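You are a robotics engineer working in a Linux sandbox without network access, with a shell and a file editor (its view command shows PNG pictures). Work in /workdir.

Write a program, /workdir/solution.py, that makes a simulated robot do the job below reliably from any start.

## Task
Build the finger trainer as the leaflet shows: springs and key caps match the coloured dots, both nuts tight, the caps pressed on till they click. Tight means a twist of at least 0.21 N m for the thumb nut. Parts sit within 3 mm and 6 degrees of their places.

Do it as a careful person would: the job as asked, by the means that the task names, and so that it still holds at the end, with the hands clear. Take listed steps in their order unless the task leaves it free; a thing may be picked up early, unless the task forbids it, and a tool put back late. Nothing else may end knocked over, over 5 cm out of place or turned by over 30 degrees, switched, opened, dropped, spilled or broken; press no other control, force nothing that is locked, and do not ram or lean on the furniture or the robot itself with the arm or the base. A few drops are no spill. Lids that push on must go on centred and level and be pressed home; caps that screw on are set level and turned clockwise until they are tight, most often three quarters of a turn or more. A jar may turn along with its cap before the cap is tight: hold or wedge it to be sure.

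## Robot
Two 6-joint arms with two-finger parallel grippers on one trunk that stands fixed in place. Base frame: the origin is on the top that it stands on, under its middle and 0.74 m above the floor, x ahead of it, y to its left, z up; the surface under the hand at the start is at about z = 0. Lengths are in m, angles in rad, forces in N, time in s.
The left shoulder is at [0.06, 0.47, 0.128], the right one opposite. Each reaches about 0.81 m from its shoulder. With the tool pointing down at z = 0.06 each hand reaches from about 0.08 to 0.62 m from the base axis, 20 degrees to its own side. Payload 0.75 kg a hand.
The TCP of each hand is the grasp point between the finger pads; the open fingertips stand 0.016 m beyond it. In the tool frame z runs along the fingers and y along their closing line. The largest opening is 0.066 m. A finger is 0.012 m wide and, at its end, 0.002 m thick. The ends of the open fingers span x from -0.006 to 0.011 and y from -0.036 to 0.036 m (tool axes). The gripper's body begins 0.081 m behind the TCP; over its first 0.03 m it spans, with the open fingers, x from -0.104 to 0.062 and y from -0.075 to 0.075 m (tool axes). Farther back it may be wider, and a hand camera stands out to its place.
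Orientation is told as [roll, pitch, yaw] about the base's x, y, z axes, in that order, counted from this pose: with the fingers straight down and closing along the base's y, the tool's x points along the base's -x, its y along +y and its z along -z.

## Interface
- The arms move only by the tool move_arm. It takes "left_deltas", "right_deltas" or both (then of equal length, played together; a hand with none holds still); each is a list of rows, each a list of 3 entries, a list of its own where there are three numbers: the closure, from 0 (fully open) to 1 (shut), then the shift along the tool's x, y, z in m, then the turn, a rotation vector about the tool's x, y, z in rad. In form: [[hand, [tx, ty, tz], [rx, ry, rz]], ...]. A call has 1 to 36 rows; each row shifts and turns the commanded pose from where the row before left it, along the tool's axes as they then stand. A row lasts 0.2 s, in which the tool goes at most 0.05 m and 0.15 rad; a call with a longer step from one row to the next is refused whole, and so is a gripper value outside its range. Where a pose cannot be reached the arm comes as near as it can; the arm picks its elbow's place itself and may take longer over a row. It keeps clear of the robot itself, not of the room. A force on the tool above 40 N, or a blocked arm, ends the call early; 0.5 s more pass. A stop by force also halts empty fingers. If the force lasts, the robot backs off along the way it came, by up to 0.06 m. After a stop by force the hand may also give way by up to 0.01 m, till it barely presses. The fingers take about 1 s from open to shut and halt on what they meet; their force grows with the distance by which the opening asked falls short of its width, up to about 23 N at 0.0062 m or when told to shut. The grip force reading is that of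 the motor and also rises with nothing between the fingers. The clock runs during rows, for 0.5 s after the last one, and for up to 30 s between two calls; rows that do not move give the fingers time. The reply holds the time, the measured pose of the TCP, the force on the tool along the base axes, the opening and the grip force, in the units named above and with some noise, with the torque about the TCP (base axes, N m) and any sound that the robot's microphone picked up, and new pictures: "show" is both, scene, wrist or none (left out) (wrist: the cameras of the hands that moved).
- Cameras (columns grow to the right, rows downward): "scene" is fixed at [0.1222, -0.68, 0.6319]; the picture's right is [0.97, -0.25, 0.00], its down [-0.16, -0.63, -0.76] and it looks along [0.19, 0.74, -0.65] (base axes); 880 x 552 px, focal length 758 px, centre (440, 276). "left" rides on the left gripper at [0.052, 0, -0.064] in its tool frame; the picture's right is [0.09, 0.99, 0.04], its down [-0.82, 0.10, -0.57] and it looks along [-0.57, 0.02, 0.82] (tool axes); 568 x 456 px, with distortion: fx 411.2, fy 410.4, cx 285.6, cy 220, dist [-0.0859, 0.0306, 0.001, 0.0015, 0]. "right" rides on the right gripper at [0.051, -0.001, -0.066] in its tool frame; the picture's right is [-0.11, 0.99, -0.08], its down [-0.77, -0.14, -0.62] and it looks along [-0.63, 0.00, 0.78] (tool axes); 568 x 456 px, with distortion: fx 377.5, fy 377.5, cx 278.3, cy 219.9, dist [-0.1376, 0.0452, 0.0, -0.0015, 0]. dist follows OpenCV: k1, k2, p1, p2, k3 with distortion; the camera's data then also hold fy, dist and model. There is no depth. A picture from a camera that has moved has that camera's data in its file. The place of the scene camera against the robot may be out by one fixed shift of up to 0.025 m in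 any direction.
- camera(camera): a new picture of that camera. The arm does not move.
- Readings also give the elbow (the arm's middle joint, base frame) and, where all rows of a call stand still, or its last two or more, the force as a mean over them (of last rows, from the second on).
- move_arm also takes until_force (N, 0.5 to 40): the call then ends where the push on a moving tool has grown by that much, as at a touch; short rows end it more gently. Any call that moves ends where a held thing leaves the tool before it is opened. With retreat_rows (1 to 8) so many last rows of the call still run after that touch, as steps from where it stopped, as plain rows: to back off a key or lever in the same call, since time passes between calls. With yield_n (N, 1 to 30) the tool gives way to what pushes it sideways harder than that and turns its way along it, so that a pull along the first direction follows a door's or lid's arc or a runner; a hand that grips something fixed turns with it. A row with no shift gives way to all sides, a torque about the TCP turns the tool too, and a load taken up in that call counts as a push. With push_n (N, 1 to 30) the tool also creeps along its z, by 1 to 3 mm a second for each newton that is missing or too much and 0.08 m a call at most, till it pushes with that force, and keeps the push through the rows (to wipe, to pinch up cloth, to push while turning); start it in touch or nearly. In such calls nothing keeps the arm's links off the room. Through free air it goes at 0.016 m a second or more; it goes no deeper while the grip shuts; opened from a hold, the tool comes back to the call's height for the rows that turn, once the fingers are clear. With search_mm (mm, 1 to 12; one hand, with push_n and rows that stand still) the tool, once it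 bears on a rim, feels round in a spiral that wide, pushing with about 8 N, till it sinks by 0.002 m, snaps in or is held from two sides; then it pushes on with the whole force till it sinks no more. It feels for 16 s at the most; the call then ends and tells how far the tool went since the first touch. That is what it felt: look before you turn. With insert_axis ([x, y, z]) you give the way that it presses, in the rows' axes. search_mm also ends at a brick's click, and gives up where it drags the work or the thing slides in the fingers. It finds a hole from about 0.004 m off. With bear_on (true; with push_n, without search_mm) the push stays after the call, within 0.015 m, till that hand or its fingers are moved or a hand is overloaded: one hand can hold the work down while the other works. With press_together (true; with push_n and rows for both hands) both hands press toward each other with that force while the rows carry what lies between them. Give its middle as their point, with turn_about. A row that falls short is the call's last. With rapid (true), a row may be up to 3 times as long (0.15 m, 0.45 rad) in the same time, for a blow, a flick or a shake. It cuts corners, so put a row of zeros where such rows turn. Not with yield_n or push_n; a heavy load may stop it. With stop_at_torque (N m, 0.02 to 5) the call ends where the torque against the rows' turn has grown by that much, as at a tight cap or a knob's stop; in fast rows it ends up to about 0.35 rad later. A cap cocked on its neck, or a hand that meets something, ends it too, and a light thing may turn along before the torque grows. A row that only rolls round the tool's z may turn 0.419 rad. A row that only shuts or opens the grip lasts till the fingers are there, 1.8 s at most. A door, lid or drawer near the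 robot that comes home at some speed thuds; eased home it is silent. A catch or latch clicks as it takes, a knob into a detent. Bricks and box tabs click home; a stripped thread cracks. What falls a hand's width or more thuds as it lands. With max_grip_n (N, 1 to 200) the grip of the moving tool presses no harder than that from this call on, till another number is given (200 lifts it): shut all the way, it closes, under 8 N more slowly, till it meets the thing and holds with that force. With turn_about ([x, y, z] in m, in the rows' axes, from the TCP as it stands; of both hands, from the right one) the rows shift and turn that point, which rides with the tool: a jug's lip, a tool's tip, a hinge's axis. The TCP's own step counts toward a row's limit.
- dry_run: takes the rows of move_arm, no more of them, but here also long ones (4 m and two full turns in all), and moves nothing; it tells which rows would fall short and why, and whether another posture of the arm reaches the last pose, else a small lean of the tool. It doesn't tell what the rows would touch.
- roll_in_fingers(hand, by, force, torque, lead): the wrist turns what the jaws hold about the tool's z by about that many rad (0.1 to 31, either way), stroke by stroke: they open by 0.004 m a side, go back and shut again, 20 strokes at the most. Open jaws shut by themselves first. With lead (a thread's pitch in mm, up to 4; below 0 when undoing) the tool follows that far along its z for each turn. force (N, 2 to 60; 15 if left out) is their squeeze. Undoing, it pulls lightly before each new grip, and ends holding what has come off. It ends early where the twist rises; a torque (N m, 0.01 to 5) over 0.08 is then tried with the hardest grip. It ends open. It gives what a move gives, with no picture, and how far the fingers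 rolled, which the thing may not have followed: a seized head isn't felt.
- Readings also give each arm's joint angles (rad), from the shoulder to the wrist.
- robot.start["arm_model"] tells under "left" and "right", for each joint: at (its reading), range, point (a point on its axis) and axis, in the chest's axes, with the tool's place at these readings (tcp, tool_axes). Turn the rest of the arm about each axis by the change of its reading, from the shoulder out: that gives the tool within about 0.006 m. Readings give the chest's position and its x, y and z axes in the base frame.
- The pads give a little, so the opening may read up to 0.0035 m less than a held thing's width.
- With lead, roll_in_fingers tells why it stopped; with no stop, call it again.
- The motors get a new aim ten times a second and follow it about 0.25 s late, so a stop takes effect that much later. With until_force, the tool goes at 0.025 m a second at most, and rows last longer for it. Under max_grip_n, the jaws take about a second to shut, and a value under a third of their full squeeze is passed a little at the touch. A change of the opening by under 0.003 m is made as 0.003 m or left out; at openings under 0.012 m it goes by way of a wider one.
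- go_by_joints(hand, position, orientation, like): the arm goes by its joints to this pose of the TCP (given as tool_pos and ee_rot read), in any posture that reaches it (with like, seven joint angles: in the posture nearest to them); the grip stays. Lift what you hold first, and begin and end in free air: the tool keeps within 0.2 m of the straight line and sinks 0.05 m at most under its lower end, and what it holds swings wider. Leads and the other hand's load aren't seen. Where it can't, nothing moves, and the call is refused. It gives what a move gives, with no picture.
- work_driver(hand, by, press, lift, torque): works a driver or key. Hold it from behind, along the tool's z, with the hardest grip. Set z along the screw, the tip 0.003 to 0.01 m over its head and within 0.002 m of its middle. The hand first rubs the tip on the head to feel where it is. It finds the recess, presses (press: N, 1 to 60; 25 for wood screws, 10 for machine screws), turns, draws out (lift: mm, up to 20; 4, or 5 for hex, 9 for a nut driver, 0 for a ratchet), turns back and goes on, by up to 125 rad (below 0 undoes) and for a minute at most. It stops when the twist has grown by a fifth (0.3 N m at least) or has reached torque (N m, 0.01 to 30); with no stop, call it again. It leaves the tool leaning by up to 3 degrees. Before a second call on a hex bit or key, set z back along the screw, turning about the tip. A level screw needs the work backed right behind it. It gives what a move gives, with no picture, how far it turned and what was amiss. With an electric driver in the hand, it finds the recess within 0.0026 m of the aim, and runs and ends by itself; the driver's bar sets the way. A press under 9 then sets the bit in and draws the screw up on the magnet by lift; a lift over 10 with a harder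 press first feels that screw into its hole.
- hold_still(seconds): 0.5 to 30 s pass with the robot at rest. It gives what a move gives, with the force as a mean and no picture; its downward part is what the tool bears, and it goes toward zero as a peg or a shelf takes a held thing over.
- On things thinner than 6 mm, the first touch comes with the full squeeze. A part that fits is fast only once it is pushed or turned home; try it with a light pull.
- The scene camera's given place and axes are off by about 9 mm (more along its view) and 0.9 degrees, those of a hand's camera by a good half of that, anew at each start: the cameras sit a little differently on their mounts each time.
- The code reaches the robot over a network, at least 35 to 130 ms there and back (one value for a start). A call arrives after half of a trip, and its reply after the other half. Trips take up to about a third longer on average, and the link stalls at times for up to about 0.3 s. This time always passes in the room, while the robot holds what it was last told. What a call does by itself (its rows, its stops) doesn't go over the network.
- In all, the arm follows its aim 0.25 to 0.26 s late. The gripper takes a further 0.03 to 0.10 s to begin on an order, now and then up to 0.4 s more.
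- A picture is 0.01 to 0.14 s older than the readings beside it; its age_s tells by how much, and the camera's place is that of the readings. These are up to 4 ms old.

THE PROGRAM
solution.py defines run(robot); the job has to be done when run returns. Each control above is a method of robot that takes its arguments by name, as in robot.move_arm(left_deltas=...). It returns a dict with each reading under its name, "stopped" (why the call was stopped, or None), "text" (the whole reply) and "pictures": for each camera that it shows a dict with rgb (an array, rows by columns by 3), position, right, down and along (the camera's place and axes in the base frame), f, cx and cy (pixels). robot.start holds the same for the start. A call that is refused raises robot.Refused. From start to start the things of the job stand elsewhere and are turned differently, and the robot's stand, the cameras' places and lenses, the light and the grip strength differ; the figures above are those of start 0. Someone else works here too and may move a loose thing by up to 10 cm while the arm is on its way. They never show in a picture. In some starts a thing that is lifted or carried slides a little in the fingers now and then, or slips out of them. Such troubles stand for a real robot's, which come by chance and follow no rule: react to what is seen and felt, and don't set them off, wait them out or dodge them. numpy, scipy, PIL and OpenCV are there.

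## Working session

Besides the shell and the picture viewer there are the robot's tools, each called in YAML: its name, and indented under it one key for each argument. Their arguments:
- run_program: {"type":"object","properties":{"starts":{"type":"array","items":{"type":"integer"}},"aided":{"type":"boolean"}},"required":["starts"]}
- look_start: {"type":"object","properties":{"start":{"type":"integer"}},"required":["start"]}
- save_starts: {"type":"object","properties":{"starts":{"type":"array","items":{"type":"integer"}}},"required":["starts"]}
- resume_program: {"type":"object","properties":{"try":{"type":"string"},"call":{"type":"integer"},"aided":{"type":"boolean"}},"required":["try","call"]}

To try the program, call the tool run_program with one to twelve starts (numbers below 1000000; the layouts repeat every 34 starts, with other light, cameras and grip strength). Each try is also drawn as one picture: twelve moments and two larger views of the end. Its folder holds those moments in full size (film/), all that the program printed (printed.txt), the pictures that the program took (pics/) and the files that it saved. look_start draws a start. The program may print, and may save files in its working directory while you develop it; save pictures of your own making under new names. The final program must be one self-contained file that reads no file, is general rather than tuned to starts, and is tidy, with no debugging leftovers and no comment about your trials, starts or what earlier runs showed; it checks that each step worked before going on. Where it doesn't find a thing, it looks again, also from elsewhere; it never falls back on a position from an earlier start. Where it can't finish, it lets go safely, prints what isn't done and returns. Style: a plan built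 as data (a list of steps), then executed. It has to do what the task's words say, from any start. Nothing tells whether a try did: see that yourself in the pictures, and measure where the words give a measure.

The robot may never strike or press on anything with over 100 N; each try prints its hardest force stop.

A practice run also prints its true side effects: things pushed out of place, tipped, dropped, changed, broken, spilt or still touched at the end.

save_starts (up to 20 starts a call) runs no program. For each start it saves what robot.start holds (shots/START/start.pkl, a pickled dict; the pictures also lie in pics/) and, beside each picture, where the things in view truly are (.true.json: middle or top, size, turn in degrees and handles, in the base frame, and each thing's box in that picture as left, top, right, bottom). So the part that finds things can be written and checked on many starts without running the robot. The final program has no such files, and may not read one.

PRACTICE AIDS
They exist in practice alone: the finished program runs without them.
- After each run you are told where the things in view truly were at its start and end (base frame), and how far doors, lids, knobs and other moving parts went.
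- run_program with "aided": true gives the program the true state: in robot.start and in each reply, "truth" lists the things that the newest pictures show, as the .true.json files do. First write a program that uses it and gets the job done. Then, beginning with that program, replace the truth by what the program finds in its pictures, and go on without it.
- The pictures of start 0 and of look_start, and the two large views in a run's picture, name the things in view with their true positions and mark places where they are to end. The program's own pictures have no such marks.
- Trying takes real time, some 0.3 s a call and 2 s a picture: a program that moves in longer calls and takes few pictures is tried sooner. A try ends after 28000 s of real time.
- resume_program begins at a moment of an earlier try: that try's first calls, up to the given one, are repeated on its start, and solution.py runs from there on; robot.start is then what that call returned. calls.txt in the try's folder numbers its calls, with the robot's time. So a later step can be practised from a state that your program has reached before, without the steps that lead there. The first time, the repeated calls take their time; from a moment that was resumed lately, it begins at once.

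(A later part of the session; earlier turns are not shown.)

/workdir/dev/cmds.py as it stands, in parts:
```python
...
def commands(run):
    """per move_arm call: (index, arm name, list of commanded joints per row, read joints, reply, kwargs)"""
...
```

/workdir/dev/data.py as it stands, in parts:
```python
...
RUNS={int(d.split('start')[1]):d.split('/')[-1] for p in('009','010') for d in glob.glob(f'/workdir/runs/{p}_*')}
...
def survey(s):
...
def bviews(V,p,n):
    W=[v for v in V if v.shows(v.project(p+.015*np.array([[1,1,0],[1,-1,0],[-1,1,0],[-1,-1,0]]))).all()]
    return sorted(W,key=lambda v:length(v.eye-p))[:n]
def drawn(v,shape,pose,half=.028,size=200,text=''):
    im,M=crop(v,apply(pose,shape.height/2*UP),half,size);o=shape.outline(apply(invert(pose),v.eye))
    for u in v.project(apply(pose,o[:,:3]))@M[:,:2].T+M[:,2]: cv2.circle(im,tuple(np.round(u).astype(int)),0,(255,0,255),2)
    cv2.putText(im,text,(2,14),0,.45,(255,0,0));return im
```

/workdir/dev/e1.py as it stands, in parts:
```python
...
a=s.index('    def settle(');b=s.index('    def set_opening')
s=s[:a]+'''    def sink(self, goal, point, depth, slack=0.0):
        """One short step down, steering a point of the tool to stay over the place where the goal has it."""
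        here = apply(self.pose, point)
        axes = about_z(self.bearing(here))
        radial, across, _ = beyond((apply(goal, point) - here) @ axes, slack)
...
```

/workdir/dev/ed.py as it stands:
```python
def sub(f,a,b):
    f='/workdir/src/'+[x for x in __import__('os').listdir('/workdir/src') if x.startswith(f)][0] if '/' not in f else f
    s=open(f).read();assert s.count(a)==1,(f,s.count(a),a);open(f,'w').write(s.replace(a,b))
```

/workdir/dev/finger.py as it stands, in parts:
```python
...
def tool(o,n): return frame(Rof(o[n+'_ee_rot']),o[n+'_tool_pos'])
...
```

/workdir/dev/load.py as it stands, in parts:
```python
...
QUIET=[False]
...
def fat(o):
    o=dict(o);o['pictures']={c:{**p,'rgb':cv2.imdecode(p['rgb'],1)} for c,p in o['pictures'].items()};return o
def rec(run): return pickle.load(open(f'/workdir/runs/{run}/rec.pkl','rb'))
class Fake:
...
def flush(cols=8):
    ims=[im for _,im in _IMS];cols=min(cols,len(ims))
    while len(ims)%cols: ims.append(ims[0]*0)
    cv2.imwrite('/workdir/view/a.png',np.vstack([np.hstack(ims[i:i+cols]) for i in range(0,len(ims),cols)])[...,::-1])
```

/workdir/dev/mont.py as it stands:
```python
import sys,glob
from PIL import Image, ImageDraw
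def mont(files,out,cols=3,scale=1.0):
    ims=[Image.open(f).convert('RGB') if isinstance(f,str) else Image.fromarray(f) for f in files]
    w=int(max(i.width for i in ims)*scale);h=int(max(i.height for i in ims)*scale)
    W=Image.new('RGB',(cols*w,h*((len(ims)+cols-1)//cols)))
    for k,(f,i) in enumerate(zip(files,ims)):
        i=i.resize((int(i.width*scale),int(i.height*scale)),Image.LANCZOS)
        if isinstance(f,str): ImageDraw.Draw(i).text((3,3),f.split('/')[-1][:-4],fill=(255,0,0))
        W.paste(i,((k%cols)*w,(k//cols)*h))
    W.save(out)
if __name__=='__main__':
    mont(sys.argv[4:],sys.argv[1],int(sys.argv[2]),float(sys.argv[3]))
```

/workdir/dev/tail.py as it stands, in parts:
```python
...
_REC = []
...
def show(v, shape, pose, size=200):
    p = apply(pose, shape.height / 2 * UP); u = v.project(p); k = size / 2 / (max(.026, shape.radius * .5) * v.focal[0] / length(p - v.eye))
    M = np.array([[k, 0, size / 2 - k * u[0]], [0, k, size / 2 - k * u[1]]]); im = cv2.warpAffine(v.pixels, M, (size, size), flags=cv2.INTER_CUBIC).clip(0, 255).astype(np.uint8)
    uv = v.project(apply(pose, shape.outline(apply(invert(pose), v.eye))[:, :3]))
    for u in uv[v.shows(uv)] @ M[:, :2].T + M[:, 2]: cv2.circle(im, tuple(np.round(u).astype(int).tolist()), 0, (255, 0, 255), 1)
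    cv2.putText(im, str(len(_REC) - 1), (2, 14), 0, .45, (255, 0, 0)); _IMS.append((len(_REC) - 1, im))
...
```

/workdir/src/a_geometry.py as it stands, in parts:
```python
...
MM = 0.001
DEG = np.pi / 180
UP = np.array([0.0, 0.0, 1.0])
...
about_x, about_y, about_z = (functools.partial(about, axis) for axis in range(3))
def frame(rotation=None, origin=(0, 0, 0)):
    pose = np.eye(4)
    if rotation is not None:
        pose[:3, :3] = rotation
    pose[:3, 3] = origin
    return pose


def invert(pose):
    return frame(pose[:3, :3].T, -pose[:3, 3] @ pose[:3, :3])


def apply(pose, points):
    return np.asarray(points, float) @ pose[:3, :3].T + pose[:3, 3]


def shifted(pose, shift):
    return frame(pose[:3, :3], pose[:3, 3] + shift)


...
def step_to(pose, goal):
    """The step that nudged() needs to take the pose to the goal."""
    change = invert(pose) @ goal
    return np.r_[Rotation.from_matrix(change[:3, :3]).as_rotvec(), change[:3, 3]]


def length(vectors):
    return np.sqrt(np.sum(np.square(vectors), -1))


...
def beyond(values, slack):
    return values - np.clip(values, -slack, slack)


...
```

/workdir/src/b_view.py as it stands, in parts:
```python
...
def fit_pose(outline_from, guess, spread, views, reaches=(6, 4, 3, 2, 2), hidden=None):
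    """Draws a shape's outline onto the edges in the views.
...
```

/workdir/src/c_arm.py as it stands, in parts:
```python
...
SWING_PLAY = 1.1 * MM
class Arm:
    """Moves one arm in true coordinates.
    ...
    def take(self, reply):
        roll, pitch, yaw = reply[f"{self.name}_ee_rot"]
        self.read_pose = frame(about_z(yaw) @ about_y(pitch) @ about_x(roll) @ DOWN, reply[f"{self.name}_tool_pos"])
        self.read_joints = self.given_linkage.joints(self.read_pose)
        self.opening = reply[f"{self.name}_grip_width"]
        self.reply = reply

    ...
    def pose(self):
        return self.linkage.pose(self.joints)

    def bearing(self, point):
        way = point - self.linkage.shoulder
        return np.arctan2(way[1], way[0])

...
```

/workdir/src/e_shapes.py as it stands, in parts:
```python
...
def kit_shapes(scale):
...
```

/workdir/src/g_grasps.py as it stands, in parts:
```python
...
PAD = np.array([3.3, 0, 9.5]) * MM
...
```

```bash
cd /workdir; dev/lg 019_start15 31 200 | sed "s/(' cap'[^)]*),//; s/, (' nut', \[0.388.*//" | cut -c1-200
```

```text
[37 712] landed [0.43 -0.69 3.32] 6.3 7.4
[38 714] in hand [-2.13 32.05 -0.01 -0.52 -0.09 0.07] 0.78 0.66 73 0.027
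[38 714] base [0.01 -0.15 2.51 0.11 -0.24 -0.07] 0.73 28
[62 734] landed [0.07 -0.16 3.87] 4.9 6.4
[63 735] in hand [-0.95 5.4 0 -0.14 -0.03 0.06] 0.81 0.67 73 0.027
[63 735] base [-0.05 -0.24 1.51 -0.18 -0.09 -0.1 ] 0.77 36
[76 746] landed [-0.46 0.28 0.44] 6.9 13.2
[79 751] placed [3.83 6.8 0 0.25 0.22 -0.26] 0.8 0.77 106
[80 757] nut [-0.33 -0.03 8.78] off [-0.33 0.35] 0.76
[93 770] at [0.47 -0.36 -2.66] 2.87 [1.6, -2.2, 7.3] [-0.01, 0.15, 0.01] 0.0289
[95 775] truth [('base', [0.242, -0.035, 0.043], -87.0),  (' nut', [0.26, 0.083, 0.081], 35.0)
[96 -1] nut [-0.07 0.09 7.24] off [2.17 0.27] 0.77
[99 780] at [0.16 0.04 -5.04] 2.88 [1.9, -1.6, 2.3] [0.0, 0.14, 0.04] 0.0273
[101 785] truth [('base', [0.242, -0.035, 0.043], -87.0),  (' nut', [0.26, 0.083, 0.08], 67.0)
[102 -1] nut [-0.2 0.33 6.12] off [1.07 -0.12] 0.77
[105 791] at [-0.06 0.16 -7.54] 2.87 [4.4, -4.5, 2.8] [0.06, 0.2, 0.02] 0.027
[107 795] truth [('base', [0.242, -0.035, 0.043], -87.0),  (' nut', [0.259, 0.083, 0.079], 108.0)
[108 -1] nut [-0.13 0.42 5.12] off [1.83 -0.52] 0.78
[111 801] at [0.21 -0.15 -9.44] 2.87 [3.0, -3.6, 0.6] [-0.02, 0.1, 0.04] 0.027
[113 806] truth [('base', [0.242, -0.035, 0.043], -87.0),  (' nut', [0.259, 0.083, 0.077], 153.0)
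[114 -1] nut [-0.28 0.38 3.82] off [1.79 0.05] 0.78
[117 811] at [-0.86 1.07 -10.72] 2.87 [-1.8, 4.5, 0.7] [-0.23, 0.14, 0.0] 0.0283
[119 816] truth [('base', [0.242, -0.034, 0.043], -87.0),  (' nut', [0.259, 0.083, 0.076], -170.0)
[120 -1] nut [-0.51 0.34 2.74] off [0.99 0.11] 0.76
[124 828] at [-1.46 1.08 -12.33] 2.88 [1.4, -1.3, 4.0] [0.03, 0.15, 0.09] 0.0291
[126 833] truth [('base', [0.242, -0.034, 0.043], -87.0),  (' nut', [0.259, 0.083, 0.075], -134.0)
[127 -1] nut [-0.98 0.41 1.6 ] off [0.84 -0.14] 0.73
[130 844] STOPPED stopped in row 36 (left hand): the torque grew by the amount asked; the commanded pose is now the measured one
[130 844] at [-1.11 -0.14 -13.33] 1.34 [1.2, -1.4, 0.6] [0.15, 0.18, -0.13] 0.0291
[131 845] at [-1.02 -0.24 -13.33] 1.34 [2.2, -2.8, 10.9] [0.37, 0.29, -0.12] 0.0291
[132 846] at [-1.02 -0.24 -13.33] 1.34 [1.7, -2.5, 9.4] [0.21, 0.11, 0.12] 0.0291
[133 846] at [-1.03 -0.23 -13.34] 1.37 [0.5, -2.0, 10.6] [0.2, 0.09, 0.2] 0.0291
[134 847] at [-1.03 -0.24 -13.34] 1.39 [1.2, -0.2, 10.3] [0.21, 0.1, 0.19] 0.0291
[135 848] at [-1.04 -0.22 -13.36] 1.41 [1.5, -2.2, 8.5] [0.27, 0.14, 0.16] 0.0291
[136 849] at [-1.03 -0.22 -13.35] 1.44 [0.8, -1.3, 10.1] [0.25, 0.1, 0.2] 0.0291
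[137 849] at [-1.03 -0.23 -13.35] 1.47 [-0.6, 0.0, 10.5] [0.28, 0.14, 0.14] 0.0291
[137 849] truth [('base', [0.242, -0.034, 0.043], -87.0),  (' nut', [0.259, 0.083, 0.074], -18.0)
[138 850] at [-1.05 -0.22 -13.37] 1.49 [-0.8, -1.9, 11.2] [0.35, 0.13, 0.13] 0.0291
[139 851] at [-1.03 -0.15 -13.43] 1.51 [-2.4, 3.6, 7.4] [-0.05, 0.04, 0.19] 0.0291
[140 852] at [-1.04 -0.13 -13.44] 1.54 [1.0, -0.9, 10.1] [0.29, 0.23, 0.2] 0.0291
[141 852] at [-1.04 -0.14 -13.34] 1.57 [0.3, -1.9, 10.4] [0.36, 0.24, 0.18] 0.0289
[142 853] at [-1.03 -0.14 -13.43] 1.59 [-1.9, 3.5, 6.8] [0.0, 0.12, 0.15] 0.0291
[143 854] at [-1.05 -0.12 -13.36] 1.62 [-1.1, 1.6, 7.4] [0.08, 0.03, 0.13] 0.0289
[143 854] truth [('base', [0.242, -0.034, 0.043], -87.0),  (' nut', [0.259, 0.083, 0.074], -27.0)
[144 855] at [-1.04 -0.14 -13.44] 1.64 [-1.0, 0.9, 9.1] [0.31, 0.1, 0.15] 0.0289
[145 856] at [-1.03 -0.15 -13.42] 1.66 [-1.6, 4.0, 6.9] [-0.22, -0.02, 0.12] 0.0289
[146 856] at [-0.95 -0.12 -13.36] 1.69 [-1.8, 3.3, 5.7] [0.03, -0.15, 0.14] 0.0289
[147 857] at [-1.04 -0.13 -13.44] 1.71 [-2.0, 3.0, 5.5] [-0.04, 0.03, 0.16] 0.0289
[148 858] at [-0.94 -0.15 -13.43] 1.74 [0.6, -0.6, 10.5] [0.26, 0.15, 0.12] 0.0289
[149 859] at [-1.03 -0.16 -13.41] 1.76 [-0.3, 0.8, 8.4] [0.08, -0.03, 0.18] 0.0289
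[149 859] truth [('base', [0.242, -0.034, 0.043], -87.0),  (' nut', [0.259, 0.083, 0.074], -36.0)
[150 860] at [-0.94 -0.15 -13.42] 1.79 [-2.0, 1.0, 6.9] [0.1, 0.13, 0.16] 0.0289
[151 860] at [-0.95 -0.14 -13.44] 1.81 [0.4, -0.6, 9.4] [0.29, 0.01, 0.17] 0.0289
[152 861] at [-0.94 -0.16 -13.42] 1.84 [2.4, -3.1, 10.6] [0.52, 0.19, 0.14] 0.0289
[153 862] at [-0.94 -0.05 -13.42] 1.86 [-4.5, 7.2, 1.4] [-0.16, -0.03, 0.15] 0.0289
[154 863] at [-0.94 -0.05 -13.42] 1.89 [-1.7, 3.9, 6.3] [-0.11, 0.01, 0.16] 0.0289
[155 864] at [-0.95 -0.05 -13.43] 1.91 [-3.4, 8.0, 0.1] [-0.31, -0.13, 0.21] 0.0289
[155 864] truth [('base', [0.242, -0.034, 0.043], -87.0),  (' nut', [0.259, 0.083, 0.074], -44.0)
[156 864] at [-0.95 -0.04 -13.44] 1.94 [-3.5, 8.1, -0.2] [-0.26, -0.13, 0.22] 0.0289
[157 865] at [-0.94 -0.05 -13.42] 1.96 [-0.7, 2.6, 3.0] [-0.14, 0.11, 0.22] 0.0289
[158 866] at [-0.85 -0.02 -13.36] 2.0 [-1.9, 4.0, 3.2] [0.04, -0.16, 0.17] 0.0289
[159 867] at [-0.94 -0.05 -13.42] 2.01 [-0.1, 0.6, 8.5] [-0.13, 0.09, 0.21] 0.0289
[160 867] at [-0.86 -0.02 -13.46] 2.05 [0.4, -1.3, 7.3] [0.33, -0.09, 0.16] 0.0289
[161 868] at [-0.85 -0.03 -13.45] 2.06 [-1.2, 2.8, 7.2] [-0.09, 0.11, 0.18] 0.0289
[161 868] truth [('base', [0.242, -0.034, 0.043], -87.0),  (' nut', [0.259, 0.083, 0.074], -53.0)
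[162 869] at [-0.85 -0.03 -13.45] 2.09 [-0.1, -0.3, 7.3] [0.31, -0.13, 0.1] 0.0289
[163 870] at [-0.84 -0.04 -13.44] 2.11 [0.7, 1.8, 5.1] [-0.09, 0.11, 0.2] 0.0289
[164 870] at [-0.85 0.07 -13.44] 2.14 [-0.8, 0.3, 3.8] [0.33, -0.15, 0.13] 0.0289
[165 871] at [-0.84 0.05 -13.43] 2.16 [-1.1, 2.6, 8.4] [-0.12, 0.13, 0.24] 0.0289
[166 872] at [-0.85 0.06 -13.44] 2.19 [-2.8, 3.5, 5.5] [0.15, -0.23, 0.21] 0.0289
[167 873] at [-0.84 0.06 -13.43] 2.21 [-0.5, 3.0, 7.4] [-0.22, 0.17, 0.19] 0.0289
[167 873] truth [('base', [0.242, -0.034, 0.043], -87.0),  (' nut', [0.259, 0.083, 0.074], -62.0)
[168 874] at [-0.83 0.04 -13.31] 2.21 [-3.4, 8.2, -7.4] [-0.51, -0.03, 0.22] 0.0289
[169 874] at [-1.62 0.08 -12.76] 2.23 [-4.0, 6.7, -1.2] [-0.14, -0.14, 0.01] 0.0408
[170 -1] nut [-0.88 0.22 0.64] off [1.07 0.18] 0.68
[174 882] base [-0.11 0.03 1.99 0.14 -0.08 -0.1 ] 0.93 138
[174 882] CHECKPOINT
[174 882] cpu 3.745064412
```

```bash
cd /workdir && cat dev/cmds.py; cat > dev/t18.py <<'E'
from load import *
# commanded steps in radial/across/z beside the measured ones
R=rec(sys.argv[1]);rb=Fake(fat(rec('014_start15')[0][2]));A={n:Arm(rb,n) for n in('left','right')}
for i in range(int(sys.argv[2]),int(sys.argv[3])+1):
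    n,kw,o=R[i]
    if n!='move_arm':continue
    s='left' if 'left_deltas' in kw else 'right';a=A[s];p=a.read_pose;q=a.read_joints;a.take(o);ax=about_z(a.bearing(a.read_pose[:3,3]))
    r=kw[s+'_deltas'];print(i,len(r),'cmd',a.read_pose[:3,:3]@np.sum([x[1] for x in r],0)@ax*1e3,a.read_pose[:3,:3]@np.sum([x[2] for x in r],0)@ax*1e3,'got',(a.read_pose-p)[:3,3]@ax*1e3,((a.read_joints-q)*1e3).round(),o[s+'_ft_force']@ax)
E
cd dev; python t18.py 018_start15 87 108
```

```text
from load import *
def commands(run):
    """per move_arm call: (index, arm name, list of commanded joints per row, read joints, reply, kwargs)"""
    R=rec(run);arms={n:Arm(Fake(fat(R[0][2])),n) for n in('left','right')};out=[]
    for i,(m,kw,o) in enumerate(R[1:],1):
        if isinstance(o,str): continue
        if m=='go_by_joints':
            a=arms[kw['hand']];r,p,y=kw['orientation'];a.command=frame(about_z(y)@about_y(p)@about_x(r)@DOWN,kw['position'])
        if m=='move_arm':
            for n,a in arms.items():
                if n+'_deltas' in kw:
                    qs=[]
                    for c,t,r in kw[n+'_deltas']: a.command=nudged(a.command,np.r_[r,t]);qs.append(a.given_linkage.joints(a.command))
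                    a.take(o);out.append((i,n,np.array(qs),a.read_joints.copy(),o,kw))
    return out,arms
87 5 cmd [ 10.89  -2.87 -32.67] [-2.84 -5.85 -2.95] got [ -27.38   83.2  -184.2 ] [  236.   -96.   844.   -77. -1116.  -365.] [0.97 1.88 5.  ]
88 1 cmd [ 1.38 -2.62 -2.49] [-0.23 -0.51 -1.04] got [ 0.16 -2.34 -2.8 ] [ -7.   8.   3.   0. -11.  -8.] [1.71 0.39 4.8 ]
89 1 cmd [ 1.24 -0.74 -2.48] [-0.14 -0.45 -1.4 ] got [-0.58 -0.84 -4.4 ] [-2. 13.  0. -1. -4.  3.] [-1.82  0.88  4.6 ]
90 1 cmd [ 1.71 -0.08 -2.51] [-0.12 -0.4   0.43] got [ 0.34 -0.5  -3.1 ] [-1. 10. -0. -4. -7.  6.] [-3.74  0.28  3.4 ]
91 1 cmd [ 1.58  5.37 -2.51] [-0.13 -0.59  3.1 ] got [ 0.39  3.81 -3.4 ] [ 13.  12.  -1. -12.  -6.  28.] [-4.65 -1.77  2.7 ]
92 1 cmd [0. 0. 0.] [0. 0. 0.] got [0.93 0.47 0.6 ] [ 1. -1. -0. -1. -4. -6.] [-7.81 -1.03  4.9 ]
93 4 cmd [ 0.72  5.1  33.26] [  2.56 -30.27   6.26] got [-2.67  3.93 20.3 ] [ 13. -62. -12.   8.  70.  -3.] [ 1.02  0.67 -7.8 ]
94 14 cmd [ 86.08 150.13  91.16] [-26.29  10.23 760.4 ] got [151.44  99.88 103.5 ] [ 204.  250. -725.  270.  488. -701.] [ 1.25 -0.06  4.4 ]
95 3 cmd [ -0.38  -3.94 -19.17] [ 0.38 -3.11 -8.1 ] got [ -0.54  -0.93 -19.  ] [ -2.  14.  46.   7. -62. -13.] [1.88 0.7  4.8 ]
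96 1 cmd [ 0.5  -2.22 -2.11] [-0.11 -0.24 -3.04] got [ 0.93 -1.88 -2.3 ] [-4.  6. -1.  1. -4. -3.] [1.75 0.53 4.9 ]
97 1 cmd [-0.13 -0.72 -2.16] [-0.07 -0.09 -1.54] got [-0.81 -0.62 -1.8 ] [-2. -0.  7.  2. -6. -5.] [2.24 0.89 4.4 ]
98 1 cmd [ 0.44 -0.23 -2.12] [-0.03 -0.14 -2.44] got [ 0.13 -0.49 -2.3 ] [ -1.   2.   6.   1. -10.  -0.] [ 1.65 -0.41  4.8 ]
99 1 cmd [ 0.32  0.12 -2.1 ] [-0.06 -0.21 -0.22] got [ 0.31 -0.18 -2.1 ] [-0.  3.  3.  0. -6.  1.] [1.97 0.09 5.6 ]
100 1 cmd [ 0.11  0.25 -2.11] [-0.06 -0.19 -0.15] got [ 0.4   0.09 -2.1 ] [ 1.  3.  3. -0. -6.  2.] [2.33 0.49 4.9 ]
101 1 cmd [-0.18  0.16 -2.12] [-0.09 -0.19  1.16] got [-0.4  -0.09 -1.8 ] [-0.  1.  5.  1. -6. -2.] [ 2.5  -0.09  4.1 ]
102 1 cmd [ 0.1   0.22 -1.22] [-0.06 -0.21  1.13] got [ 0.31  0.04 -1.1 ] [ 0.  2.  1.  0. -3. -1.] [1.3  0.09 4.7 ]
103 1 cmd [-0.11  0.17 -1.72] [-0.08 -0.2   1.03] got [ 0.27 -0.09 -2.2 ] [-0.  3.  3.  1. -6. -2.] [ 1.7  -0.72  4.9 ]
104 1 cmd [-0.3   0.22 -1.75] [-0.07 -0.13  0.92] got [-0.85  0.14 -2.5 ] [ 1.  0.  8. -0. -8.  1.] [ 1.74 -0.58  4.6 ]
105 1 cmd [ 0.3   0.09 -1.72] [-0.09 -0.24  2.41] got [-0.   -0.22 -1.4 ] [-1.  2.  3.  1. -4. -2.] [2.06 0.13 4.9 ]
106 1 cmd [ 0.36  5.47 -1.72] [0.13 0.02 2.35] got [ 1.06  3.52 -3.2 ] [ 8.  7.  0. -0. -7.  1.] [ 0.62 -0.81  3.6 ]
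107 1 cmd [-0.42 -2.61 -1.78] [-0.15 -0.15 -1.01] got [ 0.49  0.13 -0.3 ] [-0. -1.  4.  4. -8. -8.] [ 3.13 -0.25  5.1 ]
108 1 cmd [-0.84 -2.73 -1.78] [-0.53  0.86 -4.58] got [-0.23 -2.24 -0.5 ] [-5.  1. -0. -0.  1.  0.] [3.13 0.21 8.9 ]
```

```bash
cd /workdir/dev && cat > t19.py <<'E'
from cmds import *
D=[]
for s in (2,4,10,12,13,15):
    out,arms=commands(f'014_start{s}');last={};seq=None
    for i,n,qs,rj,o,kw in out:
        L=arms[n].given_linkage;c=apply(L.pose(qs[-1]),PAD);r=apply(L.pose(rj),PAD)
        ax=about_z(arms[n].bearing(r))
        if n in last and len(qs)==1 and -.0045<(c-last[n][0])[2]<-.001 and o[n+'_ft_force'][2]<5.5:
            if seq is None: seq=[];D.append((s,n,i,last[n][2],seq))
            seq.append(np.array([(c-last[n][0])@ax[:,1],(r-last[n][1])@ax[:,1],(last[n][0]-last[n][1])@ax[:,1],(last[n][3]-last[n][4])[0]*length((r-L.shoulder)[:2])])*1e3)
        else: seq=None
        way=np.sign(qs[-1][0]-(qs[-2][0] if len(qs)>1 else qs[-1][0]))
        last[n]=(c,r,way,qs[-1],rj)
for s in (2,4,10,12,13,15):
    for n in('left','right'): print(s,n,np.array([np.mean([x[2] for x in q]) for ss,nn,i,w,q in D if ss==s and nn==n and len(q)>3]).round(1))
def ev(f):
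    e=np.concatenate([f(w,np.array(q)) for _,_,_,w,q in D]);return np.round([np.sqrt(np.mean(e**2)),np.mean(np.abs(e))],3)
for P in (.6,.9,1.1,1.4,1.7,2):
    def meas(w,q,k=2): return q[:,1]-beyond(q[:,k]+q[:,0],P)
    def clipd(w,q,k=2): return q[:,1]-beyond(np.clip(q[:,k],-P,P)+q[:,0],P)
    def back(w,q):
        l=w*P;e=[]
        for c,g,_,_ in q: e.append(g-beyond(l+c,P));l=np.clip(l+c,-P,P)
        return np.array(e)
    def inc(w,q):
        l=w*P;e=[]
        for c,g,_,_ in q: e.append(g-beyond(l+c,P));l=np.clip(l+c-g,-P,P)
        return np.array(e)
    print(P,ev(meas),ev(clipd),ev(lambda w,q:clipd(w,q,3)),ev(back),ev(inc))
E
python t19.py
```

```text
2 left [-1.   1.  -0.7  1.   0.1  1.1  0.4  0.6 -0.2  2.   0.5  0.9  0.1  0.   0.4]
2 right [-0.4  0.4 -0.4  1.  -2.6 -0.3 -2.6 -0.6 -0.1 -0.5 -0.7 -1.8 -1.  -1.9]
4 left [ 1.2  2.3  2.5  1.1  1.4  1.9  1.2 -0.3  2.1  0.7 -0.4  0.2  0.5  0.4  0.8  1.2  1.1  1.2  0.6  0.1  0.9]
4 right [ 0.2  1.2  1.4  0.  -0.3]
10 left [-0.9 -1.1 -1.4  0.8  0.2 -0.4  1.7  0.4  1.5  0.7  1.8 -0.1 -0.  -0.3 -0.9]
10 right [ 0.2  0.4  0.4  1.   1.6 -0.   0.3 -0.5  1.3  1.2 -0.2  1.4  0.2  0.2  1.5  0.9]
12 left [ 0.8  1.1  1.2  0.   1.3  0.9  0.3 -0.5  1.   0.6  1.   0.6  1.7  0.1  0.6  1.1  1.   1.6  0.6  1.5 -0.1  1.7  0.7  1.7]
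12 right [-0.3 -1.6 -0.9 -0.7 -1.4 -0.9]
13 left [-0.  -0.2 -0.3 -0.6  0.7 -0.1 -1.5 -0.6 -0.9 -1.3 -0.6 -0.5 -0.8 -0.4 -1.1 -1.5 -2.2 -2.2 -0.7  0.6 -1.4 -2.5  0.7 -1.9  0.3 -1.2]
13 right [-1.5 -1.4 -0.6 -0.2 -1.1  0.7 -0.1 -0.9]
15 left [ 0.6 -1.3  0.5 -0.3  0.7 -0.2  0.3  1.9  0.8  0.9  0.9  0.2  0.9  0.7  2.5  1. ]
15 right [ 0.1  0.6  0.2 -0.3  0.8 -0.4  0.2  0.3 -0.1  0.4 -0.8]
0.6 [0.92 0.7 ] [0.47 0.32] [0.48 0.32] [0.47 0.3 ] [0.59 0.36]
0.9 [0.74 0.54] [0.39 0.27] [0.41 0.28] [0.42 0.27] [0.5  0.31]
1.1 [0.64 0.45] [0.38 0.26] [0.39 0.27] [0.41 0.27] [0.47 0.29]
1.4 [0.54 0.37] [0.38 0.26] [0.39 0.27] [0.43 0.28] [0.46 0.29]
1.7 [0.47 0.31] [0.39 0.26] [0.4  0.27] [0.45 0.29] [0.47 0.29]
2 [0.44 0.29] [0.41 0.27] [0.41 0.27] [0.45 0.29] [0.47 0.3 ]
```

```bash
cd /workdir/dev && python - <<'E'
from ed import sub
sub('c','''        across += np.sign(beyond(across, 0.35 * MM)) * max(SWING_PLAY - lead, 0)''','''        across += np.sign(beyond(across, 0.35 * MM)) * np.clip(SWING_PLAY - lead, 0, 2 * SWING_PLAY)''')
E
cat > t20.py <<'E'
from data import *
import data
QUIET[0]=True;ims=[]
import __main__
for s in sorted(RUNS):
    arms,b,sc,V,C,T=survey(s);w=pickle.load(open(f'world{s}.pkl','rb'))
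    tb=[t for t in T if 'trainer' in t['name']][0];X=frame(b[:3,:3],[*b[:2,3],w.mat_top])@invert(frame(about_z(tb['yaw']*DEG),[*tb['centre'][:2],tb['foot_top_z'][0]]))
    for p in w.loose:
        if p.pose[2,2]<.99:
            t=min(T,key=lambda t:length(p.middle-apply(X,t['centre'])))
            print(s,p.kind,p.middle*1e3,'err',(p.middle-apply(X,t['centre']))*1e3,'tilt',t['tilt'],round(np.degrees(np.arccos(p.pose[2,2]))),'axis',p.pose[:3,2],round(p.merit,2))
            ims.append((0,drawn(bviews(V,p.middle,1)[0],p.shape,p.pose,.05,260,str(s))))
_IMS=ims;load=sys.modules['load'];load._IMS[:]=ims;flush(6)
E
python t20.py
```

```text
0 cap [ 306.52 -336.11   11.25] err [0.63 0.34 1.57] tilt 84 98 axis [ 0.2   0.97 -0.13] 0.66
0 spring [274.   235.71   8.  ] err [0.08 0.11 0.32] tilt 90 89 axis [0.15 0.99 0.01] 0.54
1 cap [ 270.29 -348.73    3.82] err [-51.78 -48.29 -10.42] tilt 0 33 axis [ 0.02 -0.54  0.84] 0.82
1 spring [337.64 207.15  -0.48] err [-1.5  -0.2   0.28] tilt 90 86 axis [-0.07  1.    0.07] 0.5
1 cap [ 317.81 -348.35    3.46] err [ -4.26 -47.91 -10.79] tilt 0 41 axis [-0.45  0.48  0.75] 0.4
3 plunger [527.25  63.07  22.01] err [ 0.44 -0.7  -0.16] tilt 80 80 axis [ 0.98 -0.02  0.18] 0.55
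4 plunger [ 537.36 -108.31   14.04] err [ 0.12 -0.92 -0.02] tilt 56 56 axis [0.83 0.05 0.56] 0.58
5 spring [258.06 190.22   3.87] err [-1.81  0.27 -1.85] tilt 90 89 axis [-0.07  1.    0.01] 0.45
6 plunger [539.46  78.87   7.28] err [-0.4  -0.83 -0.72] tilt 54 54 axis [ 0.79 -0.15  0.59] 0.58
7 plunger [ 516.28 -187.79   15.05] err [ 0.54  1.8  -0.14] tilt 73 73 axis [ 0.96 -0.01  0.3 ] 0.72
8 plunger [533.01 -84.     6.2 ] err [ 0.61 -0.32  1.01] tilt 74 74 axis [0.95 0.12 0.28] 0.51
9 plunger [508.34 -24.42   9.34] err [ 0.06  1.02 -1.7 ] tilt 98 98 axis [ 0.99 -0.04 -0.13] 0.5
11 spring [246.62 245.56   0.66] err [-0.29  0.55  0.43] tilt 90 96 axis [-0.13  0.99 -0.11] 0.48
11 cap [ 510.89 -177.33    3.31] err [71.86  7.5  -4.92] tilt 0 78 axis [-0.95 -0.24  0.22] 0.46
11 spring [227.43 242.97   3.15] err [ 0.53 -0.14  2.92] tilt 90 66 axis [0.03 0.91 0.41] 0.42
14 cap [ 247.27 -277.22    6.21] err [ 12.92 -38.6   -4.1 ] tilt 0 38 axis [ 0.05 -0.61  0.79] 0.8
14 plunger [496.9  -34.5    7.92] err [ 1.04 -1.11 -0.4 ] tilt 65 64 axis [0.9  0.02 0.44] 0.56
16 plunger [ 538.47 -101.43    9.44] err [ 0.72 -0.64  0.28] tilt 63 63 axis [0.89 0.03 0.45] 0.53
16 plunger [527.92  36.36   8.38] err [ 0.88 -0.79  1.21] tilt 77 78 axis [0.98 0.05 0.2 ] 0.49
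19 spacer [293.45 321.44   2.78] err [-2.62 -0.17 -1.27] tilt 90 90 axis [-0.08  1.   -0.  ] 0.54
20 plunger [513.29 -64.88   7.73] err [-0.33 -1.16 -0.24] tilt 64 64 axis [ 0.9  -0.02  0.44] 0.6
20 plunger [522.96 155.67   8.31] err [ 0.41 -1.56  0.34] tilt 54 54 axis [ 0.8  -0.05  0.59] 0.49
```

View /workdir/view/a.png

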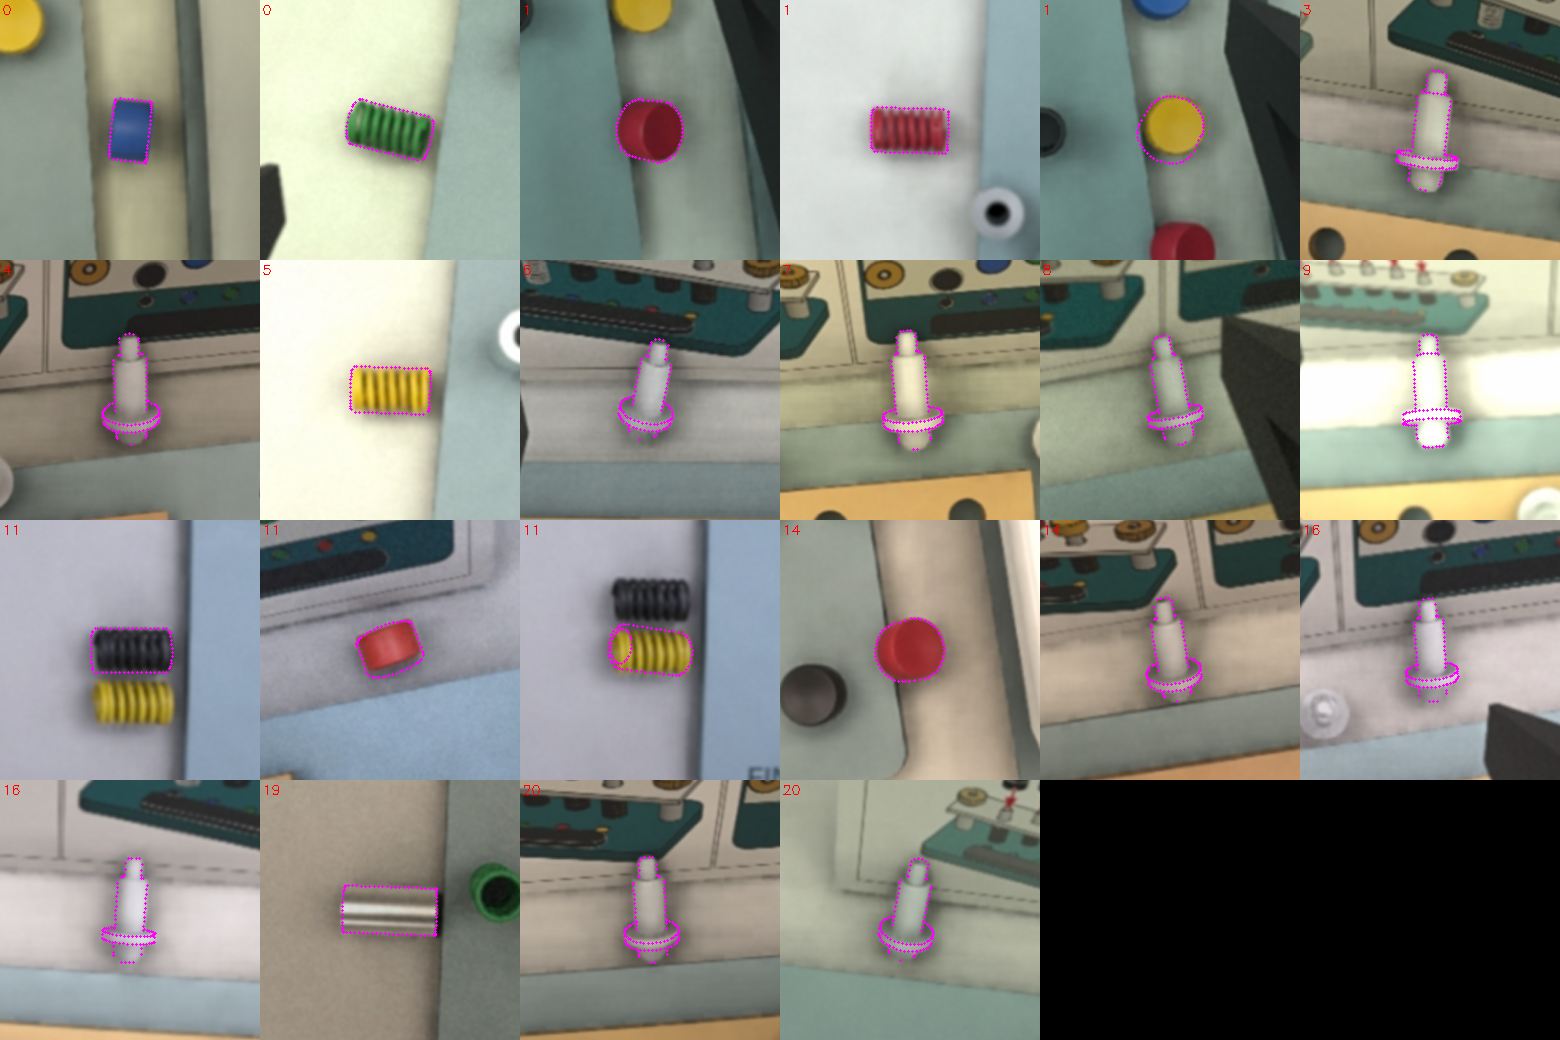

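```bash
cd /workdir && for s in 10 12; do echo == $s; dev/lg 014_start$s 48 700 | grep -E 'MOVE|base|landed|in hand|TROUBLE' | awk '/MOVE spacer/{f=1} f' | cut -c1-110; done; cat runs/014_*/log.txt | grep ' base \[' | awk '{printf "%s/%s ", $(NF-1), $NF}'; echo; cat runs/014_*/log.txt | grep -E 'MOVE|in hand' | sed 's/  */ /g; s/\[ /[/g; s/ \]/]/g' | awk '/MOVE/{k=$4; for(i=1;i<=NF;i++) if($i=="pitch") p=$(i+1); n=0} /in hand/{if(n++==0) print k,p,$6,$8,$9,$10,$11,$12}' | sort -s -k1,1 -k2,2n | awk '{printf "%s | ", $0} END{print ""}'
```

```text
== 10
[405 606] MOVE spacer plain left [274.67 125.59 20.41] tilt 0 pitch 0 cost 0.3 
[415 620] in hand [-8.32 -3.77 -0 -0.02 -0.34 0.34] 0.8 0.7 62 0.0179
[415 620] base [0.07 0.52 -1.95 -0.22 0.27 -0.01] 0.79 134
[443 645] landed [0.4 -0.09 0.01] 7.9 12.9
[446 650] MOVE spacer plain right [372.71 158.88 20.49] tilt 0 pitch -40 cost 1.5 
[458 672] in hand [-8.05 -10.03 -0.52 0.88 -0.33 0.1 ] 0.85 0.78 78 0.0178
[458 672] base [-0.15 -0.53 2.68 0.39 -0.31 -0.32] 0.82 59
[473 686] landed [0.59 -0.24 42.93] 6.7 13.3
[474 687] in hand [1.85 0.25 0 0.03 0.09 0 ] 0.84 0.78 78 0.0178
[474 687] base [-0.29 -0.63 -2.91 0.18 0.31 -0.28] 0.8 55
[489 700] landed [0.9 0.88 42.88] 7.8 11.6
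[490 702] in hand [6.73 -7.54 -0.37 -0.11 0.17 0.15] 0.8 0.73 79 0.0176
[490 702] base [-0.43 -1.03 -0.46 0.1 -0.1 -0.47] 0.78 60
[506 716] landed [1.09 0.93 42.94] 7.3 14.5
[507 718] in hand [3.54 0.2 0.3 0.41 0.07 0.08] 0.83 0.77 79 0.0174
[507 718] base [-0.42 -0.97 -0.37 -0.37 0.2 -0.45] 0.77 61
[535 742] landed [0.44 0.59 0.03] 6.7 8.3
[538 750] MOVE plate plain right [409 -33.62 17.83] tilt 0 pitch 0 cost 0.9 
[549 767] in hand [-1.45 0.48 -1.96 -0.22 0.06 0.07] 0.87 0.78 162 0.0498
[570 785] landed [0.45 0.36 0.04] 6.3 12.9
== 12
[366 527] MOVE spacer plain left [272.45 295.95 23.57] tilt 0 pitch 0 cost 0.3 
[376 547] in hand [-1.86 4.89 0 0.06 -0.12 0.1 ] 0.82 0.73 62 0.0182
[376 547] base [-0.15 0.42 -2.39 -0.69 0.76 -0.04] 0.8 113
[392 561] landed [0.58 -0.93 42.84] 7.5 16.4
[393 562] in hand [-6.01 15.91 -0 -0.52 -0.17 0.81] 0.8 0.75 61 0.0182
[393 562] base [-0.29 0.61 0.16 -0.04 -0.13 0.02] 0.84 105
[409 576] landed [0.91 -0.37 43.39] 8.2 16.3
[410 578] in hand [-4.67 11 0 -0.45 -0.1 0.48] 0.84 0.8 61 0.0182
[410 578] base [0.15 0.46 0.21 0.02 -0.08 0.21] 0.85 112
[427 592] landed [0.88 0.27 43.62] 8.0 14.4
[428 594] in hand [-2.47 5.28 -0 -0.26 -0.05 0.59] 0.82 0.78 61 0.0182
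[428 594] base [-0.08 0.51 -0.18 0.19 0.31 -0.04] 0.84 114
[457 618] landed [-0.37 -0.09 -0.25] 7.8 11.5
[460 623] MOVE spacer plain left [366.68 275.01 23.69] tilt 0 pitch -10 cost 0.4 
[471 639] in hand [-1.55 -3.26 0 0.01 -0.11 0 ] 0.86 0.81 62 0.0172
[471 639] base [0 0.13 -0.01 0.55 0.04 0.02] 0.7 15
[508 670] landed [0.49 -0.79 -0.45] 7.4 7.5
[511 675] MOVE plate plain left [377.95 43.94 20.85] tilt 0 pitch 0 cost 3.7 
[523 699] in hand [4.01 -3.68 -0.56 -0.12 -0.02 0.02] 0.88 0.8 148 0.0512
[540 713] landed [0.84 -0.47 6.18] 7.0 12.4
[541 715] in hand [1.04 -0.66 0.89 -0.02 -0.02 0.05] 0.87 0.79 148 0.0512
[560 731] landed [-0.13 0.37 -0.16] 7.0 9.6
0.9/121 0.92/73 0.82/100 0.92/77 0.89/48 0.86/46 0.86/52 0.89/48 0.9/55 0.14/12 0.45/12 0.79/134 0.82/59 0.8/55 0.78/60 0.77/61 0.91/93 0.84/44 0.79/39 0.88/55 0.89/54 0.87/45 0.89/48 0.88/43 0.89/48 0.83/29 0.8/113 0.84/105 0.85/112 0.84/114 0.7/15 0.9/90 0.79/64 0.89/92 0.85/116 0.87/104 0.88/104 0.85/105 0.87/103 0.88/96 0.87/100 0.9/65 0.9/64 0.89/85 0.89/84 0.87/107 0.9/74 0.81/24 0.71/34 0.86/66 0.93/118 0.87/59 0.89/64 0.89/52 0.83/29 0.88/44 0.79/89 0.86/96 0.92/72 0.79/20 0.76/22 0.8/52 0.91/85 0.87/54 0.81/36 0.81/43 0.86/36 0.9/54 0.92/72 0.79/87 0.92/72 0.9/85 0.72/18 0.88/74 0.86/89 0.9/97 0.89/94 0.89/93 0.92/90 0.84/110 0.8/103 0.91/90 0.92/78 0.91/107 0.91/105 0.91/103 0.9/104 0.88/71 0.89/107 0.92/100 0.91/98 0.9/99 0.91/100 
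plate 0 0.48 -0.22 0.06 0.07] 0.87 0.78 | plate 0 -3.68 -0.12 -0.02 0.02] 0.88 0.8 | plate 0 -4.46 -0.41 0.07 0.16] 0.9 0.85 | plate 0 0.89 0.44 -0.18 0.08] 0.83 0.75 | plate 10 -2.83 0.41 -0.2 0.3] 0.89 0.81 | plunger -40 123.53 -2.57 -0.08 -0.33] 0.51 0.32 | plunger -30 4.7 -0.26 0.09 -3.27] 0.65 0.5 | plunger -30 27.12 -0.03 0.43 -0.11] 0.61 0.41 | plunger -20 15.94 2.59 -0.32 -4.21] 0.7 0.58 | plunger -20 7.86 0.72 -0.01 -0.09] 0.68 0.59 | plunger -20 7.77 0.7 0.23 -0.1] 0.65 0.23 | plunger -20 21.78 0.64 0.18 -0.34] 0.62 0.56 | plunger -20 13.23 0.57 -0.3 -0.12] 0.59 0.51 | plunger -20 8.44 0.11 0.05 -0.2] 0.58 0.42 | plunger -20 -6.81 -0.41 0.47 -0.29] 0.66 0.53 | plunger -10 -39.44 0.55 -0.13 -0.7] 0.69 0.55 | plunger -10 -15.29 0.52 0.09 -0.27] 0.64 0.55 | plunger -10 -2.55 -0.37 -0.47 0.03] 0.71 0.57 | plunger -10 26.46 -0.53 0.35 -0.07] 0.66 0.29 | plunger -10 77.95 -0.16 0.32 -1.86] 0.67 0.54 | plunger -10 -16.12 -0.03 -0.11 -0.] 0.65 0.42 | plunger -10 -10.35 0.23 0.09 -0.07] 0.65 0.49 | plunger -10 3.94 -0.02 0.18 0.03] 0.63 0.43 | plunger -10 42.23 0.2 -0.06 -1.58] 0.66 0.28 | plunger 0 -3.6 0.3 -0.16 0.06] 0.69 0.5 | plunger 0 -10.75 -0.12 -0.07 0.02] 0.73 0.65 | plunger 0 -2.26 -0.59 0.29 0.13] 0.66 0.41 | plunger 0 -12.65 0.29 0.13 0.08] 0.66 0.39 | plunger 0 3.81 -0.4 -0.07 0.16] 0.58 0.4 | plunger 0 6.25 -0.57 0.22 0.25] 0.59 0.33 | plunger 20 -5.04 0.05 -0.11 -0.05] 0.82 0.56 | plunger 30 27.67 -0.28 -0.03 -0.36] 0.63 0.21 | spacer -40 -10.03 0.88 -0.33 0.1] 0.85 0.78 | spacer -10 -3.26 0.01 -0.11 0.] 0.86 0.81 | spacer 0 -3.77 -0.02 -0.34 0.34] 0.8 0.7 | spacer 0 4.89 0.06 -0.12 0.1] 0.82 0.73 | spacer 0 1.88 0.02 0.45 0.71] 0.74 0.62 | spacer 0 -1.5 -0.23 -0. 0.09] 0.7 0.53 | spacer 0 9.62 0.93 0.18 0.51] 0.76 0.66 | spacer 10 -1.25 -0.22 0.08 -6.2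] 0.71 0.63 | spacer 10 -1.02 -0.48 -0.11 0.17] 0.72 0.61 | spacer 10 -3.44 -0.39 -0.2 0.18] 0.67 0.55 | spring -20 -63.16 1.25 -0.18 -0.62] 0.73 0.64 | spring -20 -10.99 3.71 0.01 -4.55] 0.68 0.59 | spring -20 9.21 0.43 -0.24 -0.76] 0.63 0.44 | spring -10 8.41 0.76 0.15 -1.72] 0.68 0.55 | spring -10 -22.24 0.79 -0.1 -0.32] 0.68 0.54 | spring -10 -58.09 -1.07 -0.16 1.94] 0.76 0.67 | spring -10 -92.26 -0.31 0.29 2.34] 0.75 0.69 | spring -10 -45.68 0.46 0. 0.85] 0.66 0.53 | spring 0 -4.66 1.83 -0.21 -2.53] 0.71 0.55 | spring 0 -49. -0.2 -0.19 2.3] 0.66 0.5 | spring 0 -42.27 0.3 0.05 -0.08] 0.64 0.59 | spring 0 -32.72 0.32 0.16 0.55] 0.71 0.64 | spring 0 -5.82 1.79 0.09 -5.07] 0.72 0.61 | spring 0 -37.68 0.12 -0.2 0.58] 0.74 0.6 | spring 0 -12.99 0.14 -0.04 -0.46] 0.69 0.59 | spring 0 -24.44 -0.34 -0.14 1.24] 0.64 0.53 | spring 0 -15.66 0.42 -0.04 -0.35] 0.72 0.57 | spring 0 -28.22 0.93 -0.03 -0.27] 0.68 0.46 | spring 0 -24.26 0.89 0.01 -0.43] 0.69 0.56 | spring 10 -4.6 0.32 0.12 -0.21] 0.71 0.48 | spring 10 -14.64 -0.6 -0.21 0.52] 0.65 0.51 | spring 10 -11.81 -0.48 -0.12 0.71] 0.66 0.53 | spring 10 -39.27 -0.64 0.05 2.89] 0.67 0.55 | spring 10 -17.04 0.19 0.14 0.61] 0.63 0.5 | spring 10 -107.45 -0.11 0.18 3.59] 0.66 0.54 | spring 10 -15.25 -0.41 -0.09 0.76] 0.68 0.5 | spring 10 -11.13 -0.02 -0.2 0.87] 0.68 0.48 | spring 10 -11.06 -0.18 -0.12 1.27] 0.66 0.49 | spring 10 -25.15 0.4 -0.08 0.9] 0.63 0.39 | spring 20 -4.56 0.23 0.21 -0.03] 0.61 0.42 | 
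```

```bash
cd /workdir && for s in 2 4 10 12 13 15; do dev/lg 014_start$s 48 900 | grep -E 'MOVE|landed|in hand' | sed 's/ \]/]/g' | awk -v s=$s '/MOVE/{k=$4; n=0} /in hand/{z=$10+0; f=(n++==0 && (z>1.5||z<-1.5)); if(f) printf "%s %s %s ry %s x %s z %s ", s,$1,k,$6,$8,z} /landed/{if(f) print "landed",$6; f=0}'; done
```

```text
4 [60 spring ry -92.26 x -0.31 z 2.34 landed 4.15]
4 [284 plunger ry 42.23 x 0.2 z -1.58 landed -0.43]
10 [59 spring ry -4.66 x 1.83 z -2.53 landed -3.32]
10 [91 spring ry -49 x -0.2 z 2.3 landed 1.54]
10 [185 spring ry -10.99 x 3.71 z -4.55 landed 2.26]
10 [257 plunger ry 15.94 x 2.59 z -4.21 landed -1.38]
12 [183 spring ry -5.82 x 1.79 z -5.07 landed -4.32]
12 [312 plunger ry 4.7 x -0.26 z -3.27 landed -0.59]
13 [59 spring ry -39.27 x -0.64 z 2.89 landed 2.04]
13 [147 spring ry -107.45 x -0.11 z 3.59 landed 3.74]
13 [264 spring ry 8.41 x 0.76 z -1.72 landed 5.63]
13 [341 plunger ry 77.95 x -0.16 z -1.86 landed -1.1]
13 [542 spacer ry -1.25 x -0.22 z -6.2 landed 1.75]
15 [154 spring ry -58.09 x -1.07 z 1.94 landed 1.92]
```

```bash
cd /workdir/dev && cat > replay.py <<'E'
"""Plays a run's own solution.py against its recorded replies, with hooks."""
import pickle,cv2,os,numpy as np
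def fat(o):
    o=dict(o);o['pictures']={c:{**p,'rgb':cv2.imdecode(p['rgb'],1)} for c,p in o['pictures'].items()};return o
class End(BaseException): pass
def play(run,hook,upto=10**9):
    R=pickle.load(open(f'/workdir/runs/{run}/rec.pkl','rb'));src=open(f'/workdir/runs/{run}/solution.py').read()
    G={'__name__':'__main__'};exec(compile(src,run,'exec'),G)
    class Rb:
        class Refused(Exception): pass
        start=fat(R[0][2]);n=0
        def __getattr__(s,m):
            def call(**kw):
                Rb.n+=1
                if Rb.n>=min(len(R),upto+1): raise End
                assert R[Rb.n][0]==m,(Rb.n,m)
                if isinstance(R[Rb.n][2],str): raise Rb.Refused(R[Rb.n][2])
                return fat(R[Rb.n][2])
            return call
    G['log']=G['show']=G['checkpoint']=lambda *a,**k:None;G['Rb']=Rb
    hook(G)
    try: G['_run'](Rb())
    except End: pass
    return G
def slim(v): return {k:(x.astype(np.float16) if k=='pixels' else x) for k,x in vars(v).items() if k!='arm'}
def thaw(View,d):
    v=object.__new__(View);vars(v).update(d);v.pixels=v.pixels.astype(np.float32);return v
E
cat > t21.py <<'E'
from replay import *
import sys
for s in (2,4,10,12,13,15)[int(sys.argv[1])::2]:
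    D=[]
    def hook(G):
        B=G['Builder'];old=B.sight_load
        def sl(self,view):
            if not hasattr(self.load,'seen'): D.append(dict(s=s,n=G['Rb'].n,view=slim(view),kind=self.load.part.kind,held=self.load.held.copy(),mount=self.load.arm.mount,scale=self.world.scale));self.load.seen=1
            old(self,view);D[-1]['last']=self.load.held.copy()
        B.sight_load=sl
        def log(*a):
            if a[0]=='  landed': D[-1]['landed']=a[1]
        G['log']=log
    play(f'014_start{s}',hook);pickle.dump(D,open(f'/tmp/inhand{s}.pkl','wb'));print(s,len(D))
E
time ./par t21.py
```

```text
2 13
10 13
13 13
4 7
12 13
15 13
real	2m9.208s
user	4m5.667s
sys	0m3.646s
```

```bash
cd /workdir/dev && cat > t22.py <<'E'
from load import *
from replay import thaw
D=[d for s in (2,4,10,12,13,15) for d in pickle.load(open(f'/tmp/inhand{s}.pkl','rb'))]
for kind in ('spring','plunger','spacer'):
  for d in D:
    if d['kind']!=kind: continue
    v=thaw(View,d['view']);sh=kit_shapes(d['scale'])[kind];tool=v.pose@invert(d['mount']);p=tool@d['held']
    zt=step_to(d['held'],d['last'])[5]*1e3-d['landed'][2]
    F=[fit_pose(sh.outline,shifted(p,-k*MM*UP),[.01,.01,.01,.4*MM,.4*MM,1*MM],[v],(5,4,3,2)) for k in np.arange(0,12,1.5)]
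    b=int(np.argmax([f.merit+.04*(f is F[0]) for f in F]));st=step_to(p,F[b].pose)*1e3
    if kind=='spring' or abs(zt)>1.5 or b:
        print(kind,d['s'],d['n'],'true %.1f'%zt,'got',st[[1,3,5]].round(1),np.array([f.merit for f in F]))
        if kind=='spring': _REC[:]=[0]*(d['n']+1);show(v,sh,F[b].pose)
flush(8)
E
python t22.py
```

```text
spring 2 59 true 0.4 got [-8.5 -0.1  0.9] [0.55 0.5  0.5  0.51 0.35 0.29 0.34 0.4 ]Traceback (most recent call last):
  File "/workdir/dev/t22.py", line 13, in <module>
    if kind=='spring': _REC[:]=[0]*(d['n']+1);show(v,sh,F[b].pose)
                       ^^^^
NameError: name '_REC' is not defined
```

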